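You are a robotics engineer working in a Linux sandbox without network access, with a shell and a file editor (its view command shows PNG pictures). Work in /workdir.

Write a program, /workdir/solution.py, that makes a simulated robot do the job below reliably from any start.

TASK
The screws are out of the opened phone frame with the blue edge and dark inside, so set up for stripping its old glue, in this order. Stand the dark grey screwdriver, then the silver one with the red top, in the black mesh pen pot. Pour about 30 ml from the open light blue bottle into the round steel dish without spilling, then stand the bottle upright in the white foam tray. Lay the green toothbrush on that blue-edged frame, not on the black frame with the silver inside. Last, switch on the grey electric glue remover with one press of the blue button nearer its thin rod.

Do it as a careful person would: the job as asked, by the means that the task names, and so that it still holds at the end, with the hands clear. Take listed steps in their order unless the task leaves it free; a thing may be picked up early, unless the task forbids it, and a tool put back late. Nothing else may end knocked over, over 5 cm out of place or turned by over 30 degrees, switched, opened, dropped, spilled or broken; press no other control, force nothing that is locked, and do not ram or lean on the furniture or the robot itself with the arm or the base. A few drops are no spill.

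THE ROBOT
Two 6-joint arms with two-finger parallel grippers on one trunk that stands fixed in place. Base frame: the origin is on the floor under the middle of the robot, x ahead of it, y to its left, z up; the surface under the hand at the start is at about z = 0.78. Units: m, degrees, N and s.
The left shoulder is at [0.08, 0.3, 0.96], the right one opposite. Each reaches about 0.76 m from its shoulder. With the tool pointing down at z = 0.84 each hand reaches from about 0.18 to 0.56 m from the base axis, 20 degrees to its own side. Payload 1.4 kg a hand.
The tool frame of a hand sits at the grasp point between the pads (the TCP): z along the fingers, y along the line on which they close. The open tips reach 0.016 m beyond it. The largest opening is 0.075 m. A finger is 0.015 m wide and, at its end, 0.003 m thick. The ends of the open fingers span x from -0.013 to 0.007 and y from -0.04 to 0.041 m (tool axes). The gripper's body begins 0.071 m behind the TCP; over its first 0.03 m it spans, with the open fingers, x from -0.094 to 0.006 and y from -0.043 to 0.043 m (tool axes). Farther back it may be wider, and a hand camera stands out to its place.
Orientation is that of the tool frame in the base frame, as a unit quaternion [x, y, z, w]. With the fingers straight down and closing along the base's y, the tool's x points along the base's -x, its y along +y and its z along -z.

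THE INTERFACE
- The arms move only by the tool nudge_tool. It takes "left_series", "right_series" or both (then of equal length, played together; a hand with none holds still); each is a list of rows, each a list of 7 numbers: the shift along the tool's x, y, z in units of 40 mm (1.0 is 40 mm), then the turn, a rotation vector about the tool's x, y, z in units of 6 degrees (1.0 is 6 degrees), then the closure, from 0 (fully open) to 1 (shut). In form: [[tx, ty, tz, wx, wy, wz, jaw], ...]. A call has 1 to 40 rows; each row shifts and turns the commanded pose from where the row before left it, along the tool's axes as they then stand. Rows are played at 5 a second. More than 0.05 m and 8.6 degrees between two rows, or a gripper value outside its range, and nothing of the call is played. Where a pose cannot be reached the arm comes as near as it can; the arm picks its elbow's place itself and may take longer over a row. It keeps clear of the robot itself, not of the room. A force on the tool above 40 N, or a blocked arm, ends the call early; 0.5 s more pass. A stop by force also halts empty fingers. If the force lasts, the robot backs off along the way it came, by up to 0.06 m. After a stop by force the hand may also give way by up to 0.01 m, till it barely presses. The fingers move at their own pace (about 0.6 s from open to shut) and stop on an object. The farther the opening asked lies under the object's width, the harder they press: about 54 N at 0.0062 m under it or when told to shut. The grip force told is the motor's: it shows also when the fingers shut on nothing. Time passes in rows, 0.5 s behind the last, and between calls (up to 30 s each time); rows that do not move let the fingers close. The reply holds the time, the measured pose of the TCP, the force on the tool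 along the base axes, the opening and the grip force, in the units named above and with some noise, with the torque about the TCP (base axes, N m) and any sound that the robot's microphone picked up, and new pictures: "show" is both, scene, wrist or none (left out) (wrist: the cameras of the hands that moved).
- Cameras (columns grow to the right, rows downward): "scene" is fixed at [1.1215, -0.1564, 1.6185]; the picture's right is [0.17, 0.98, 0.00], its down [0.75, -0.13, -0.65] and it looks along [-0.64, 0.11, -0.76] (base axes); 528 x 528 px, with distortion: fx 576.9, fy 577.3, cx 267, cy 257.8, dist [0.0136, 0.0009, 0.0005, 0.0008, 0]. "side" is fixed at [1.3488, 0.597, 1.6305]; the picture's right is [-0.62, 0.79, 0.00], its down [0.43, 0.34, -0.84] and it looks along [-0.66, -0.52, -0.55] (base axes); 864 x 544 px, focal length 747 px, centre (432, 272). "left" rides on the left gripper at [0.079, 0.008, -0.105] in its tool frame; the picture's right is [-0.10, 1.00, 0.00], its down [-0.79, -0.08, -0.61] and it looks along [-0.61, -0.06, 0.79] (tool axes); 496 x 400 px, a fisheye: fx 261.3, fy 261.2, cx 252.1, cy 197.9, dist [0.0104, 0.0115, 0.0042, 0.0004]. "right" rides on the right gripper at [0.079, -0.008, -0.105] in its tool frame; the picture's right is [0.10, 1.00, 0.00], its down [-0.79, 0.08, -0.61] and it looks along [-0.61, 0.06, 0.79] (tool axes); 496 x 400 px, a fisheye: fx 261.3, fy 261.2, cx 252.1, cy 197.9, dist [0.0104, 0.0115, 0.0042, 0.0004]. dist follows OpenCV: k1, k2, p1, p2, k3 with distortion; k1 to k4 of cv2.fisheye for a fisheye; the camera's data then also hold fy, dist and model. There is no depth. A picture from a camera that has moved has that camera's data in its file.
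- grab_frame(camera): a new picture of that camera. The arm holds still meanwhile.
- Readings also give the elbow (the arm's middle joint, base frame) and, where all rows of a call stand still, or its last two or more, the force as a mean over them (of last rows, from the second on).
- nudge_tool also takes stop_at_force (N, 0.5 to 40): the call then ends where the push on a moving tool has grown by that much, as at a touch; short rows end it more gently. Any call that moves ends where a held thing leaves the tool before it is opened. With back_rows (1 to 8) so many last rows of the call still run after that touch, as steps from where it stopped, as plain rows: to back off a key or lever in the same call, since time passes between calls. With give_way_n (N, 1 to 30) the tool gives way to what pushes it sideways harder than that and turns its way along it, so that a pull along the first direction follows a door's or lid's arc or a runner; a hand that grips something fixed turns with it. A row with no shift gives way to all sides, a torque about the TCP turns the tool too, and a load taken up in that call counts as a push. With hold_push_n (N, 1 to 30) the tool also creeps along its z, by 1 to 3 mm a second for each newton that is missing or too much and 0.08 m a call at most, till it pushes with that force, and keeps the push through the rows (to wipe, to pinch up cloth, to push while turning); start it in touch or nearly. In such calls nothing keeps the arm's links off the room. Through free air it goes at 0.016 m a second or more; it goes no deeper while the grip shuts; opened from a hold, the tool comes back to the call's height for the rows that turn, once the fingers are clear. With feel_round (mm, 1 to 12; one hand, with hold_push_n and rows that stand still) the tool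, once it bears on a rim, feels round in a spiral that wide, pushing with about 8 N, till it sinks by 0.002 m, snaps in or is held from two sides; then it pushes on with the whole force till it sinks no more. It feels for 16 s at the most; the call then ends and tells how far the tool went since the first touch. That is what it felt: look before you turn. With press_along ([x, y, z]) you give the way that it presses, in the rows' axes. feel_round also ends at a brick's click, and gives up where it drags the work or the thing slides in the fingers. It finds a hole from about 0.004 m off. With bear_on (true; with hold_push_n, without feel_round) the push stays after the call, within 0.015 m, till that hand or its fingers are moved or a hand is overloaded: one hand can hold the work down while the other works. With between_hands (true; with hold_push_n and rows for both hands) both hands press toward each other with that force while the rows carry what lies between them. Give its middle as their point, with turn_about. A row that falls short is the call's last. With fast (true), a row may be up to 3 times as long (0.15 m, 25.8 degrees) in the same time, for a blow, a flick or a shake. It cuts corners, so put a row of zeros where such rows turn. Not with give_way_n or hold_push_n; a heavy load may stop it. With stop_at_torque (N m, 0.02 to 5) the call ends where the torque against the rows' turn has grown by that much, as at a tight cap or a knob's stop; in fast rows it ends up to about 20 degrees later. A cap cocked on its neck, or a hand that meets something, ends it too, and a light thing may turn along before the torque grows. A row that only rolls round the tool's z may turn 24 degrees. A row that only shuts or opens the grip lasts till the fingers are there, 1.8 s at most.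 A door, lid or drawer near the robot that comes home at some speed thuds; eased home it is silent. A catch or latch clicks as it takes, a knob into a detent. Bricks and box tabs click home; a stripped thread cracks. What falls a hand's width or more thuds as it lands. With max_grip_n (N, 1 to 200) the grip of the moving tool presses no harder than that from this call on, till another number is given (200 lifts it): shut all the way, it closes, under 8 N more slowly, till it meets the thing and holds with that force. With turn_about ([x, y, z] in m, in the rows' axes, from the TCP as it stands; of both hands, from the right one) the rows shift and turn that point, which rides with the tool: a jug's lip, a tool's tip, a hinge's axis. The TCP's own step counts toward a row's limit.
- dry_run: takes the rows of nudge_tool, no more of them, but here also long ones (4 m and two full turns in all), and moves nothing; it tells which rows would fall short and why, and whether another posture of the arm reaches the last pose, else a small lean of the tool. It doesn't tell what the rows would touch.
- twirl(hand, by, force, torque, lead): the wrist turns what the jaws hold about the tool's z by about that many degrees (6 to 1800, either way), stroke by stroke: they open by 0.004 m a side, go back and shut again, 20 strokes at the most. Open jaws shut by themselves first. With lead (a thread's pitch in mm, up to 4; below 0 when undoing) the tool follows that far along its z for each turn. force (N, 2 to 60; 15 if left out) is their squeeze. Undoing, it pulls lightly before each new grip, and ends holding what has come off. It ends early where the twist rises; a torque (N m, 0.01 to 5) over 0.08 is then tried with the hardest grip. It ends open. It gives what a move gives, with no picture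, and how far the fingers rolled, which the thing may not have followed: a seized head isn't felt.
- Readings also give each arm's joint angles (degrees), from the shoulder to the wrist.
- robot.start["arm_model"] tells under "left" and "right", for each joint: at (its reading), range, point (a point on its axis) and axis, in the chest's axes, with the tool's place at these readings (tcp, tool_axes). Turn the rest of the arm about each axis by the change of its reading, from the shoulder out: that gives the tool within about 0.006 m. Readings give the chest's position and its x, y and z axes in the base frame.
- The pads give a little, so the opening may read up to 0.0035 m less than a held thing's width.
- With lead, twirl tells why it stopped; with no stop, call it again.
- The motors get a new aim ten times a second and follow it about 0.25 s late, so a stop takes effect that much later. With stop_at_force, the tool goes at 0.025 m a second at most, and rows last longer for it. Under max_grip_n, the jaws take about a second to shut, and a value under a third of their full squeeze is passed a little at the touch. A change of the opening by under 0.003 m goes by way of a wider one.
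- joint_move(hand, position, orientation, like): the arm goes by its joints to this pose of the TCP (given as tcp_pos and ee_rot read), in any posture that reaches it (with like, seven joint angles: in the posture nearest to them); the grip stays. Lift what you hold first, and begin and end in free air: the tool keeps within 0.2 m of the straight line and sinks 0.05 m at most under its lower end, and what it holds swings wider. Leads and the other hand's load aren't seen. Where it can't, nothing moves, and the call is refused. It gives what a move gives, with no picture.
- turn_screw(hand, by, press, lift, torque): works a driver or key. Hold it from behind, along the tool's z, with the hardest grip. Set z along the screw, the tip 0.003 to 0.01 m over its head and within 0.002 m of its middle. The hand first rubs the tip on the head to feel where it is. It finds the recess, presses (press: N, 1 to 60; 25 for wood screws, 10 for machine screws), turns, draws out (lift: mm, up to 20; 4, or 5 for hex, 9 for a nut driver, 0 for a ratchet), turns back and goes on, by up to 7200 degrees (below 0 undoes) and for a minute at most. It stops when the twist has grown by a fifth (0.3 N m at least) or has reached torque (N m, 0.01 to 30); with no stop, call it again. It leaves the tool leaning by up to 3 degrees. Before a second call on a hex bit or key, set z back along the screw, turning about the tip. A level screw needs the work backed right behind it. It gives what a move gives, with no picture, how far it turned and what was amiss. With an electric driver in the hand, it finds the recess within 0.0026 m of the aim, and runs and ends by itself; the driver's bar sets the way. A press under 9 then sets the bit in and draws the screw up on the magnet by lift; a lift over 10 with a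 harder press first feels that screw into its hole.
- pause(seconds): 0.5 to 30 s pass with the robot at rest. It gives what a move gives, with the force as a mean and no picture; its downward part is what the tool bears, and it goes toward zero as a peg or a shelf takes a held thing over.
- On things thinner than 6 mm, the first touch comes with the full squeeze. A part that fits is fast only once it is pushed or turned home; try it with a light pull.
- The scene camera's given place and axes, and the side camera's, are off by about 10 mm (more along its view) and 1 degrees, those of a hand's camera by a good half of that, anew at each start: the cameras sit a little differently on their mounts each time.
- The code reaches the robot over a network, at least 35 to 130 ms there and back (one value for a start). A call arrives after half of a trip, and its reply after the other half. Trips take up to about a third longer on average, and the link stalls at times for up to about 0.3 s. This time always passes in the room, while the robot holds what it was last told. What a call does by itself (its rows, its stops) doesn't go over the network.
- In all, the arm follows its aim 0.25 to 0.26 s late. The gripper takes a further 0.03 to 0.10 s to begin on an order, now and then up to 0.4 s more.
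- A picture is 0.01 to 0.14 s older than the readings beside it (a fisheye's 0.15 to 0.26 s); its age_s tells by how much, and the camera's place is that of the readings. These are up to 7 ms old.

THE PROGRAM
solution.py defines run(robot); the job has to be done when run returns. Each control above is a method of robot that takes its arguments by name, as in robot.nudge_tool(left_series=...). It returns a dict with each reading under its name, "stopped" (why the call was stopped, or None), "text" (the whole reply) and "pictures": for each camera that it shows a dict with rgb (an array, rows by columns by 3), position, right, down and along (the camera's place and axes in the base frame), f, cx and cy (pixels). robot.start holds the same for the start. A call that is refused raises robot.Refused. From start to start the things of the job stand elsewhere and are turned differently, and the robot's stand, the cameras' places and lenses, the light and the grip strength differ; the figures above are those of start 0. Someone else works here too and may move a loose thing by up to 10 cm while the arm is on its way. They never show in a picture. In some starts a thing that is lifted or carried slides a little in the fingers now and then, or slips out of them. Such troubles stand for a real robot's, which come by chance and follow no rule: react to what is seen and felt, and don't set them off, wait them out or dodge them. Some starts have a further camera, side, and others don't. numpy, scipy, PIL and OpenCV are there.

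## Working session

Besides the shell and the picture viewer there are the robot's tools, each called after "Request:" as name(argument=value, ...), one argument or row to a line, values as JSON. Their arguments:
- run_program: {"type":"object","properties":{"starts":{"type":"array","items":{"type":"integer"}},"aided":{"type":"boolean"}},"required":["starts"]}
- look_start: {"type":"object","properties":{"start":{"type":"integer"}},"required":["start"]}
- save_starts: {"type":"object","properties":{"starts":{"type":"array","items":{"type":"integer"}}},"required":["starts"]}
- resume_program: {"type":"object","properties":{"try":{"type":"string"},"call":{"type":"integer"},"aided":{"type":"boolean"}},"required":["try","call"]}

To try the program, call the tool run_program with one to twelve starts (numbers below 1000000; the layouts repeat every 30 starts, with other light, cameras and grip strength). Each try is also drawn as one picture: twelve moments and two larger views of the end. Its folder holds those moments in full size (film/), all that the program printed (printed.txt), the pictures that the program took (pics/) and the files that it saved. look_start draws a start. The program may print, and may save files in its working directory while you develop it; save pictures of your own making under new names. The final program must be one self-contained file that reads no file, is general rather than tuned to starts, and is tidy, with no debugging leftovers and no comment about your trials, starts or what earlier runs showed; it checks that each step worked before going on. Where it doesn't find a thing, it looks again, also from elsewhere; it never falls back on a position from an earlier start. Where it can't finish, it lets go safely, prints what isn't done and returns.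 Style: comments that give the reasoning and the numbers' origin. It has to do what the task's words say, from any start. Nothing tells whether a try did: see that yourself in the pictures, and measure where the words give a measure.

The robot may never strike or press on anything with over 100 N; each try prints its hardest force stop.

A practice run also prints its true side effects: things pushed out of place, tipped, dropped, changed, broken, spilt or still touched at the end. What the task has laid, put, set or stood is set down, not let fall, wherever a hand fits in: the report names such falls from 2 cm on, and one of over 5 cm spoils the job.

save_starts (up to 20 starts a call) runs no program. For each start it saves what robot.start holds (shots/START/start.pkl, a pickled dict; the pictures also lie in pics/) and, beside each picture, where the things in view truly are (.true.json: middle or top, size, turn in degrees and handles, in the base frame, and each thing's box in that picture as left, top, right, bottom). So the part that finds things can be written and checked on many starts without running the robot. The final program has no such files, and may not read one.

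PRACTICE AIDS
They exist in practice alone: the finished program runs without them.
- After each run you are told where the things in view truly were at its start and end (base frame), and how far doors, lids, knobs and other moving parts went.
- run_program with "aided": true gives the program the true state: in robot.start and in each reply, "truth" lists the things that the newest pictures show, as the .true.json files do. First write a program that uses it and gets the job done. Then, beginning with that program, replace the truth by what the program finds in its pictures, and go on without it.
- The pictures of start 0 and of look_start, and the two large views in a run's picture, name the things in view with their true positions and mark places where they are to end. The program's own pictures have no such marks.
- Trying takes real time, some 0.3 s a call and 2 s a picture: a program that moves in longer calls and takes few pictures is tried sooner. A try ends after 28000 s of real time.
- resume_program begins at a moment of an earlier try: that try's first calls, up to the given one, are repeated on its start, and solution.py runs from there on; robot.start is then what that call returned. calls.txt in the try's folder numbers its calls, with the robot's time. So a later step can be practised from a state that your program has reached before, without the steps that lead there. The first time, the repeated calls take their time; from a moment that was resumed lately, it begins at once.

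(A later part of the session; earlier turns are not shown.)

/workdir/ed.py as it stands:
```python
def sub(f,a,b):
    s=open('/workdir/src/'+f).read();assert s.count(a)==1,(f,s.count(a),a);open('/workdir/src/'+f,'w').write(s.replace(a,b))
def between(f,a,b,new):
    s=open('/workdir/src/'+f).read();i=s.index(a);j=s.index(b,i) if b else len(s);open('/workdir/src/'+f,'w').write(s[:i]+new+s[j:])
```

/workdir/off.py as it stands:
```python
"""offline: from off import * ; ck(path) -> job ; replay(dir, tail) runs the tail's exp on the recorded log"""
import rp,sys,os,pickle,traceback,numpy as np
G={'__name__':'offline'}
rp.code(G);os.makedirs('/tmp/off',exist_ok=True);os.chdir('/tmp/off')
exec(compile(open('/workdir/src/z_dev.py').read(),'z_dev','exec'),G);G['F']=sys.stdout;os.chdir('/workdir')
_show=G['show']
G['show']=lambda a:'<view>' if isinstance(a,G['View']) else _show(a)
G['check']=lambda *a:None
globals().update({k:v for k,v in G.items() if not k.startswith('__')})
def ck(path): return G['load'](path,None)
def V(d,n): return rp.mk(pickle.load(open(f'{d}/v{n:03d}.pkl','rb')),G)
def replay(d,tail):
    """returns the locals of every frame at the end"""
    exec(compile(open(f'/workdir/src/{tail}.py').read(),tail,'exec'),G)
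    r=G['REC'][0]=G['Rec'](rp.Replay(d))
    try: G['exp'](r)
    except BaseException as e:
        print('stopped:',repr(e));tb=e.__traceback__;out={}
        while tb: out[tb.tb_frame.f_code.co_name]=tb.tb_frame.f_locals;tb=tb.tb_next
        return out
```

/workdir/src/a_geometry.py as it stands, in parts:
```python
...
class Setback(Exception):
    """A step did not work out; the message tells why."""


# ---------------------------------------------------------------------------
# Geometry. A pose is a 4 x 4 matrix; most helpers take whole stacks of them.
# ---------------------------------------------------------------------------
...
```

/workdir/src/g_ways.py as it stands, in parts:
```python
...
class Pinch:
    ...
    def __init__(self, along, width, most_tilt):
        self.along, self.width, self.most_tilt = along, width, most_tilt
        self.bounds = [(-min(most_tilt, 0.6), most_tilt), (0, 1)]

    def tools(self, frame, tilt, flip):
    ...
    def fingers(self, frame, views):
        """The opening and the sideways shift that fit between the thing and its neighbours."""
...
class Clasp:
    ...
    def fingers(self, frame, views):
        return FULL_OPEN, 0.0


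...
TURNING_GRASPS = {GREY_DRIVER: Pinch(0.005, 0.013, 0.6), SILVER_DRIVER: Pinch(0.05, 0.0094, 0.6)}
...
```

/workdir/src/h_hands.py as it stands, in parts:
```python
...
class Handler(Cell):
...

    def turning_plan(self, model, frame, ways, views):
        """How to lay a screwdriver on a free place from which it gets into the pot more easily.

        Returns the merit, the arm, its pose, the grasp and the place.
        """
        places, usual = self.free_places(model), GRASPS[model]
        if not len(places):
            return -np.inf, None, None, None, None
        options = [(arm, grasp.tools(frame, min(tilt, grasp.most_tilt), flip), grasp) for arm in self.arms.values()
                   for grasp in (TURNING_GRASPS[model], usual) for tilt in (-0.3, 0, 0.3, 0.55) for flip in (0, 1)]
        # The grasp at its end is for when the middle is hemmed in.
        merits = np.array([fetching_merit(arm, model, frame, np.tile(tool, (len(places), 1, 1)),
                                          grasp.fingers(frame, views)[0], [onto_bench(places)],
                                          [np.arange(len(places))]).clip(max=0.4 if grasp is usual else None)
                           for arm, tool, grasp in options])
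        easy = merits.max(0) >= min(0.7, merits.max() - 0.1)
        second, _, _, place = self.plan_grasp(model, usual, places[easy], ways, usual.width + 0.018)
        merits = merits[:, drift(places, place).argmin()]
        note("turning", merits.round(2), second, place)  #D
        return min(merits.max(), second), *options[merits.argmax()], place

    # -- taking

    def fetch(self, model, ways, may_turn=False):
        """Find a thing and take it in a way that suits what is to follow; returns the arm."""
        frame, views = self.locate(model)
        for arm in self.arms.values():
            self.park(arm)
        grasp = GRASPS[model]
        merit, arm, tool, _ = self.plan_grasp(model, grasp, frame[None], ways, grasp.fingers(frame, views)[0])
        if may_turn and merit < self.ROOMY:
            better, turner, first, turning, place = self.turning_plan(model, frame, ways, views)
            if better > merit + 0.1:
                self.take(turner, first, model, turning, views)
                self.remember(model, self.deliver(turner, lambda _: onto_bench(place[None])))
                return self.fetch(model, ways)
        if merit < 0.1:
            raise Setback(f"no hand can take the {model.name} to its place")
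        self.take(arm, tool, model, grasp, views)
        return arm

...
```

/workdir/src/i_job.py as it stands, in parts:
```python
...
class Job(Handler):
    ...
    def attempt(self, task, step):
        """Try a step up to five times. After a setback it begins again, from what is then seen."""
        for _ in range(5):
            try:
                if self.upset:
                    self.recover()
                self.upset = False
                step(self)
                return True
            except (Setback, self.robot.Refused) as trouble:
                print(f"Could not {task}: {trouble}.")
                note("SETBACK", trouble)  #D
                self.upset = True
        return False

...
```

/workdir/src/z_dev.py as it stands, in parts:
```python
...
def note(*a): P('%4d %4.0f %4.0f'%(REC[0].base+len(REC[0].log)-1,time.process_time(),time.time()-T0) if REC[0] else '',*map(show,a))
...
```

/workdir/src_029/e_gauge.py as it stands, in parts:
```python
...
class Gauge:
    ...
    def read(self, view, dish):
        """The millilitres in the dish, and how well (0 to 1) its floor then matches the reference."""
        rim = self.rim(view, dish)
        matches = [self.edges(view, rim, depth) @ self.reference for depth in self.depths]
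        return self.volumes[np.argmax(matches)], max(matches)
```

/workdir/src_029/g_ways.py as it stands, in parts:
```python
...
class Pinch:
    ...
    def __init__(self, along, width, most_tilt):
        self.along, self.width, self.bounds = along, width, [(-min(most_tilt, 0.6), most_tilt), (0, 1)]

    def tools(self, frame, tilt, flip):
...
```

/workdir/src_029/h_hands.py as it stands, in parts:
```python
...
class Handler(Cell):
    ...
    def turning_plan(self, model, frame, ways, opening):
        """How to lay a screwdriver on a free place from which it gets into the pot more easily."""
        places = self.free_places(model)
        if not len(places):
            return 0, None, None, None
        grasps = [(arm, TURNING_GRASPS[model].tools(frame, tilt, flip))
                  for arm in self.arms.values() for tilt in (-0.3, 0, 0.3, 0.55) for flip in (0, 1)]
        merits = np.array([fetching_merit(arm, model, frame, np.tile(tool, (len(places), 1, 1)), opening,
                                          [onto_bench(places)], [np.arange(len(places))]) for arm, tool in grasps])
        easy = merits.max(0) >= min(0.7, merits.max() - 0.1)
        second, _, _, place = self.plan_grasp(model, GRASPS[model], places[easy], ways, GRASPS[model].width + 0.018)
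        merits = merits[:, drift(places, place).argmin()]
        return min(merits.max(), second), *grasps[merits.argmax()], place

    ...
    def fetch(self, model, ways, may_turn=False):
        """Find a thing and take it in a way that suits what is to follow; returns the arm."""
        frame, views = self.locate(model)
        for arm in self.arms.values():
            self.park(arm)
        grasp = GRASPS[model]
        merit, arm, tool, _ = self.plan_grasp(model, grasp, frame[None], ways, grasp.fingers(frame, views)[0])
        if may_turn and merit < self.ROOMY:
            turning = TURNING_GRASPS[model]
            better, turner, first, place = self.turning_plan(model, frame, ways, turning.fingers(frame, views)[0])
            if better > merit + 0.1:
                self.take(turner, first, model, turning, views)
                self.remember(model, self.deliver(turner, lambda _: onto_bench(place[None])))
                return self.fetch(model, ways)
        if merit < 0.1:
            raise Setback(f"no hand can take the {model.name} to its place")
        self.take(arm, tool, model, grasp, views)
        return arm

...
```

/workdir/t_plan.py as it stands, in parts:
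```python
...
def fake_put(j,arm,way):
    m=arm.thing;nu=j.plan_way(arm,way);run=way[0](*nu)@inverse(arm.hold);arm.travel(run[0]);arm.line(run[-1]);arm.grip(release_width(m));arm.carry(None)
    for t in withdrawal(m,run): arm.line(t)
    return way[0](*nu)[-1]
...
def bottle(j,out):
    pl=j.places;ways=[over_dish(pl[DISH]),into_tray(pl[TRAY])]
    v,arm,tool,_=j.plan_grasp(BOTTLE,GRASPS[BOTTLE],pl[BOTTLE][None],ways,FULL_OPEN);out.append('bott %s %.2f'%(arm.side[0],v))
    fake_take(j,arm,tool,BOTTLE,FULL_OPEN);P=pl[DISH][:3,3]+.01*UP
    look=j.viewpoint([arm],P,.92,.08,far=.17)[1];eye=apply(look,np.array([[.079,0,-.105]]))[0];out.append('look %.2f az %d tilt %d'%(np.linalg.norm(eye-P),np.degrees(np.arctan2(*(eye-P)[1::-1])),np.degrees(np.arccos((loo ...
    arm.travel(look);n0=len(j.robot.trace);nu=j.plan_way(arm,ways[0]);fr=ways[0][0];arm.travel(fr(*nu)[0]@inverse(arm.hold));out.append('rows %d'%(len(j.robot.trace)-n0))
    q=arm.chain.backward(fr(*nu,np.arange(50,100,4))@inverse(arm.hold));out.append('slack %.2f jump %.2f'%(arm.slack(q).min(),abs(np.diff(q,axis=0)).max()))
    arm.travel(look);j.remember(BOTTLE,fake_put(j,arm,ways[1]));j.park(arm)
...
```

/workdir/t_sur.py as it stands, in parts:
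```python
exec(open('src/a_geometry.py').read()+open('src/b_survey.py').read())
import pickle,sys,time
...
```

```bash
cd /workdir && cat > /tmp/e3.py <<'EOF'
from ed import *
s=open('/workdir/src_029/h_hands.py').read();i=s.index('    def turning_plan(');j=s.index('    # -- taking',i)
between('h_hands.py','    def turning_plan(','    # -- taking',s[i:j])
sub('h_hands.py','''            better, turner, first, turning, place = self.turning_plan(model, frame, ways, views)
''','''            turning = TURNING_GRASPS[model]
            better, turner, first, place = self.turning_plan(model, frame, ways, turning.fingers(frame, views)[0])
''')
sub('h_hands.py','''            return 0, None, None, None
''','''            return -np.inf, None, None, None
''')
sub('g_ways.py','''        self.along, self.width, self.most_tilt = along, width, most_tilt
        self.bounds = [(-min(most_tilt, 0.6), most_tilt), (0, 1)]
''','''        self.along, self.width, self.bounds = along, width, [(-min(most_tilt, 0.6), most_tilt), (0, 1)]
''')
EOF
PYTHONPATH=. python3 /tmp/e3.py; sed -i 's/j.plan_way(arm,way)/j.plan_way(arm,way,None)/; s/j.plan_way(arm,ways\[0\])/j.plan_way(arm,ways[0],None)/' t_plan.py; (timeout 550 python3 t_plan.py 0 1 2 3 4 5 6 7 8 9 10 11 12 13 14 > /tmp/p1.txt 2>&1 &  timeout 550 python3 t_plan.py 15 16 17 18 19 20 21 22 23 24 25 26 27 28 29 > /tmp/p2.txt 2>&1; wait); cat /tmp/p1.txt /tmp/p2.txt | cut -c1-250
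```

```text
0 dark l 0.36 | silv l 0.50 | bott r 0.56 look 0.17 az -174 tilt 53 rows 30 slack 0.31 jump 0.07 | gree l 1.04 | 47s
1 dark l 0.41 | silv l 0.50 | bott r 0.59 look 0.18 az 160 tilt 43 rows 31 slack 0.33 jump 0.07 | gree l 1.11 | 45s
2 dark l 0.38 | silv l 0.50 | bott r 0.34 look 0.17 az -174 tilt 53 rows 31 slack 0.23 jump 0.07 | gree l 1.11 | 52s
3 dark l 0.18 (turn 0.95) at 0.43 0.18 135 l 0.96 | silv l 0.50 | bott r 0.62 look 0.18 az 165 tilt 42 rows 11 slack 0.29 jump 0.07 | gree l 1.02 | 41s
4 dark l 0.56 | silv l 0.50 | bott r 0.60 look 0.18 az -164 tilt 36 rows 22 slack 0.31 jump 0.07 | gree l 1.03 | 35s
5 dark l -0.16 (turn 0.91) at 0.46 0.23 135 l 0.92 | silv l 0.50 | bott r 0.26 look 0.17 az -174 tilt 53 rows 31 slack 0.29 jump 0.08 | gree l 1.11 | 47s
6 dark l 0.39 | silv l 0.50 | bott r 0.31 look 0.17 az 101 tilt 53 rows 41 slack 0.37 jump 0.07 | gree l 1.01 | 42s
7 dark l -0.01 (turn 0.82) at 0.36 0.31 90 l 1.10 | silv l 0.50 | bott r 0.61 look 0.18 az 160 tilt 44 rows 9 slack 0.35 jump 0.07 | gree l 1.03 | 39s
8 dark l 0.41 | silv l 0.50 | bott r 0.59 look 0.18 az 140 tilt 33 rows 8 slack 0.32 jump 0.07 | gree l 1.01 | 38s
9 dark l 0.35 | silv l 0.50 | bott r 0.66 look 0.18 az 147 tilt 39 rows 9 slack 0.32 jump 0.07 | gree l 1.10 | 38s
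10 dark l 0.36 | silv l 0.50 | bott r 0.61 look 0.18 az 140 tilt 32 rows 7 slack 0.26 jump 0.07 | gree l 1.11 | 40s
11 dark l 0.37 | silv l 0.50 | bott r 0.51 look 0.19 az 140 tilt 30 rows 8 slack 0.28 jump 0.07 | gree l 1.09 | 46s
15 dark r 0.45 | silv r 0.09 (turn 0.55) at 0.43 -0.27 90 r 0.54 | bott r 0.69 look 0.17 az 177 tilt 45 rows 19 slack 0.51 jump 0.07 | gree r 1.11 | 58s
16 dark l 0.39 | silv l 0.50 | bott r 0.35 look 0.17 az -174 tilt 53 rows 30 slack 0.26 jump 0.07 | gree l 1.10 | 52s
17 dark l 0.29 (turn 0.83) at 0.39 0.27 135 l 0.84 | silv l 0.51 | bott r 0.59 look 0.18 az -134 tilt 45 rows 37 slack 0.28 jump 0.07 | gree l 1.13 | 46s
18 dark l 0.47 | silv l 0.50 | bott r 0.58 look 0.18 az -121 tilt 47 rows 13 slack 0.29 jump 0.07 | gree l 1.09 | 43s
19 dark l 0.88 | silv l 0.50 | bott r 0.60 look 0.17 az -174 tilt 53 rows 30 slack 0.25 jump 0.07 | gree l 1.10 | 33s
20 dark l 0.19 (turn 0.92) at 0.39 0.36 90 l 1.15 | silv l 0.50 | bott r 0.21 look 0.17 az -174 tilt 53 rows 29 slack 0.29 jump 0.07 | gree l 1.11 | 45s
21 dark l 0.30 (turn 0.97) at 0.41 0.27 135 l 0.98 | silv l 0.50 | bott r 0.49 look 0.18 az 165 tilt 42 rows 32 slack 0.22 jump 0.08 | gree l 1.13 | 46s
22 dark l -0.11 (turn 0.78) at 0.41 0.32 90 l 0.89 | silv l 0.50 | bott r 0.47 look 0.17 az -174 tilt 53 rows 30 slack 0.27 jump 0.07 | gree l 1.11 | 52s
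23 dark l 0.62 | silv l 0.49 | bott r 0.60 look 0.18 az 129 tilt 51 rows 9 slack 0.26 jump 0.07 | gree l 1.13 | 31s
24 dark l 0.52 | silv l 0.50 | bott r 0.35 look 0.17 az -174 tilt 53 rows 29 slack 0.32 jump 0.07 | gree l 1.11 | 49s
25 dark l 0.41 | silv l 0.50 | bott r 0.59 look 0.18 az -151 tilt 53 rows 29 slack 0.26 jump 0.07 | gree l 1.11 | 39s
26 dark l 0.41 | silv l 0.50 | bott r 0.59 look 0.18 az -121 tilt 47 rows 13 slack 0.27 jump 0.07 | gree l 1.11 | 36s
```

```bash
cd /workdir && cat t_sw4.py | head -40; echo; cat t_sw5.py | head -30; grep -h swing runs/029*/out.txt | awk '{print $5,$6,$7}' | sort -k2 -n | tr '\n' ';'
```

```text
from off import *
import pickle,time
C=pickle.load(open('view/swcases.pkl','rb'));M={'dark':GREY_DRIVER,'silver':SILVER_DRIVER}
G['note']=lambda *a:None
for keep in (3,2):
  for wrong in (0,12,20,45):
    res=[]
    for d,m,h,ks,w in C:
        if d.endswith('027_start15') and ks[0]==36: continue
        vs=[V(d,k) for k in ks][:keep];sg=np.sign(h[0,0])
        h2=shift(z=.011)@turn('y',sg*np.radians(wrong))@shift(z=-.011)@h
        s=G['driver_slide'](M[m],vs,h2);res.append(np.degrees(rotvec(s@h2@inverse(h))[1])*sg)
    res=np.array(res);print(keep,wrong,'left over: ok',(abs(res)<8.1).sum(),'missed',(abs(res-wrong)<1).sum()*(wrong>0),'bad',res[(abs(res)>8.1)&(abs(res-wrong)>1)].round())

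from off import *
import pickle,time
C=pickle.load(open('view/swcases.pkl','rb'));M={'dark':GREY_DRIVER,'silver':SILVER_DRIVER}
G['note']=lambda *a:None
for d,m,h,ks,w in C:
    if not any(k in d for k in('028_start30','028_start35','027_start15','027_start9')): continue
    job=ck(d+'/ck_%d.pkl'%(2 if m=='dark' else 3));arm=job.arms[V(d,ks[0]).camera];model=M[m];out=[]
    job.overview=lambda:job.survey.views[:2]
    places=job.free_places(model)
    for a in (0,20,45,65):
        h2=shift(z=.011)@turn('y',-np.sign(h[0,0])*np.radians(a))@shift(z=-.011)@h
        for way in (into_pot(job.places[POT],model),onto_bench(places)):
            out.append(job.best_of(lambda n:carrying_merit(arm,model,h2,[way],n),way[1])[0])
    print(d[5:],m,np.round(out,2).reshape(-1,2).tolist())
6.0000 0.4026 0.0012;4.0000 0.4259 0.0000;-4.0000 0.4346 0.0000;4.0000 0.4352 0.0000;4.0000 0.4574 0.0000;-2.0000 0.4670 0.0000;-4.0000 0.4977 0.0000;0.0000 0.5024 0.0000;-4.0000 0.5127 0.0000;0.0000 0.5193 0.0000;-2.0000 0.5201 0.0000;4.0000 0.5275 0.0000;4.0000 0.5276 0.0000;4.0000 0.5341 0.0000;6.0000 0.5388 0.0001;-4.0000 0.5389 0.0000;2.0000 0.5457 0.0000;4.0000 0.5539 0.0000;-2.0000 0.5568 0.0000;0.0000 0.5618 0.0000;-4.0000 0.5638 0.0000;4.0000 0.5650 0.0000;4.0000 0.5664 0.0000;4.0000 0.5725 0.0000;-2.0000 0.5728 0.0000;-2.0000 0.5759 0.0000;0.0000 0.5793 0.0000;2.0000 0.5870 0.0000;-4.0000 0.5928 0.0000;2.0000 0.6059 0.0000;0.0000 0.6062 0.0000;-4.0000 0.6076 0.0000;6.0000 0.6101 0.0046;-2.0000 0.6133 0.0000;-4.0000 0.6197 0.0000;10.0000 0.6244 0.0103;-4.0000 0.6254 0.0000;-6.0000 0.6269 0.0015;-2.0000 0.6300 0.0000;2.0000 0.6300 0.0000;-2.0000 0.6413 0.0000;-24.0000 0.6430 0.1840;2.0000 0.6615 0.0000;
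```

```bash
cd /workdir && grep -B6 -A12 'swing -24' runs/029*/out.txt | cut -c1-170; timeout 500 python3 t_sw4.py
```

```text
runs/029_start55/out.txt- 205  115  804 hold silver screwdriver 0.0085 <v059 left> (-28.8 0.0 8.0 |-0)
runs/029_start55/out.txt- 207  115  807 swing 0.0000 0.6062 0.0000 <v060 left> <v061 scene> <v062 side>
runs/029_start55/out.txt- 207  121  814 way silver screwdriver left 0.5336 [ 0.424  0.203  2.709  0.023 -0.014]
runs/029_start55/out.txt-   [held] 208 err [ 4.  2. 14.] tilt 95 78.2 w 0.0085
runs/029_start55/out.txt-   [held] 210 err [ 4.  3. 14.] tilt 95 77.9 w 0.0085
runs/029_start55/out.txt- 210  121  840 hold silver screwdriver 0.0085 <v063 left> (-28.8 0.0 8.0 |-0)
runs/029_start55/out.txt: 212  122  843 swing -24.0000 0.6430 0.1840 <v064 left> <v065 scene> <v066 side>
runs/029_start55/out.txt-   [held] 213 err [10.  0. -2.] tilt 72 78.4 w 0.0085
runs/029_start55/out.txt-   [held] 214 err [ 9.  0. -2.] tilt 72 78.4 w 0.0085
runs/029_start55/out.txt- 214  122  850 hold silver screwdriver 0.0085 <v067 left> (-25.1 0.0 -3.5 |-0)
runs/029_start55/out.txt- 216  122  853 swing 10.0000 0.6244 0.0103 <v068 left> <v069 scene> <v070 side>
runs/029_start55/out.txt- 218  122  857 there? pen pot 0.7329 0.0020 <v071 left> <v072 scene> <v073 side>
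runs/029_start55/out.txt-   [held] 219 err [ 8.  3. -0.] tilt 72 78.3 w 0.0085
runs/029_start55/out.txt-   [held] 221 err [8. 3. 0.] tilt 72 78.2 w 0.0085
runs/029_start55/out.txt- 221  122  868 put silver screwdriver 0.0013 0.0085 <v074 left>
runs/029_start55/out.txt- 223  123  870 there? pen pot 0.7705 0.0074 <v075 left> <v076 scene> <v077 side>
runs/029_start55/out.txt-   [truth] grey precision screwdriver [0.478, 0.054, 0.832] -> [0.469, 0.056, 0.829] 169.0 92 call 224
runs/029_start55/out.txt-   [held] 224 err [11.  2. 12.] tilt 111 78.2 w 0.0214
runs/029_start55/out.txt- 228  124  886 in pot silver screwdriver 0.8184 [-0.372  0.516  0.028] (475.0 53.4 780.0 |0) <v078 left>
3 0 left over: ok 48 missed 0 bad []
3 12 left over: ok 10 missed 38 bad []
3 20 left over: ok 43 missed 5 bad []
3 45 left over: ok 46 missed 1 bad [93.]
2 0 left over: ok 48 missed 0 bad []
2 12 left over: ok 6 missed 42 bad []
2 20 left over: ok 34 missed 13 bad [10.]
2 45 left over: ok 42 missed 0 bad [  9. 111.  13.  11.   9.   9.]
```

```bash
cd /workdir && cat > /tmp/e4.py <<'EOF'
from ed import *
sub('i_job.py','''            except (Setback, self.robot.Refused) as trouble:
                print(f"Could not {task}: {trouble}.")
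                note("SETBACK", trouble)  #D
''','''            except (Setback, self.robot.Refused, *BREAKDOWNS) as trouble:
                print(f"Could not {task}: {trouble}.")
                note("SETBACK", trouble, traceback.format_exc() * isinstance(trouble, BREAKDOWNS))  #D
''')
sub('a_geometry.py','''    """A step did not work out; the message tells why."""
''','''    """A step did not work out; the message tells why."""


BREAKDOWNS = ValueError, IndexError, cv2.error   # how a fit can end on pictures that show nothing of use
''')
EOF
PYTHONPATH=. python3 /tmp/e4.py; cat > src/z_noside.py <<'EOF'
_exp=exp
def exp(robot):
    robot.start['pictures'].pop('side',None)
    _exp(robot)
EOF
./build.sh z_noside
```

```text
(no output)
```

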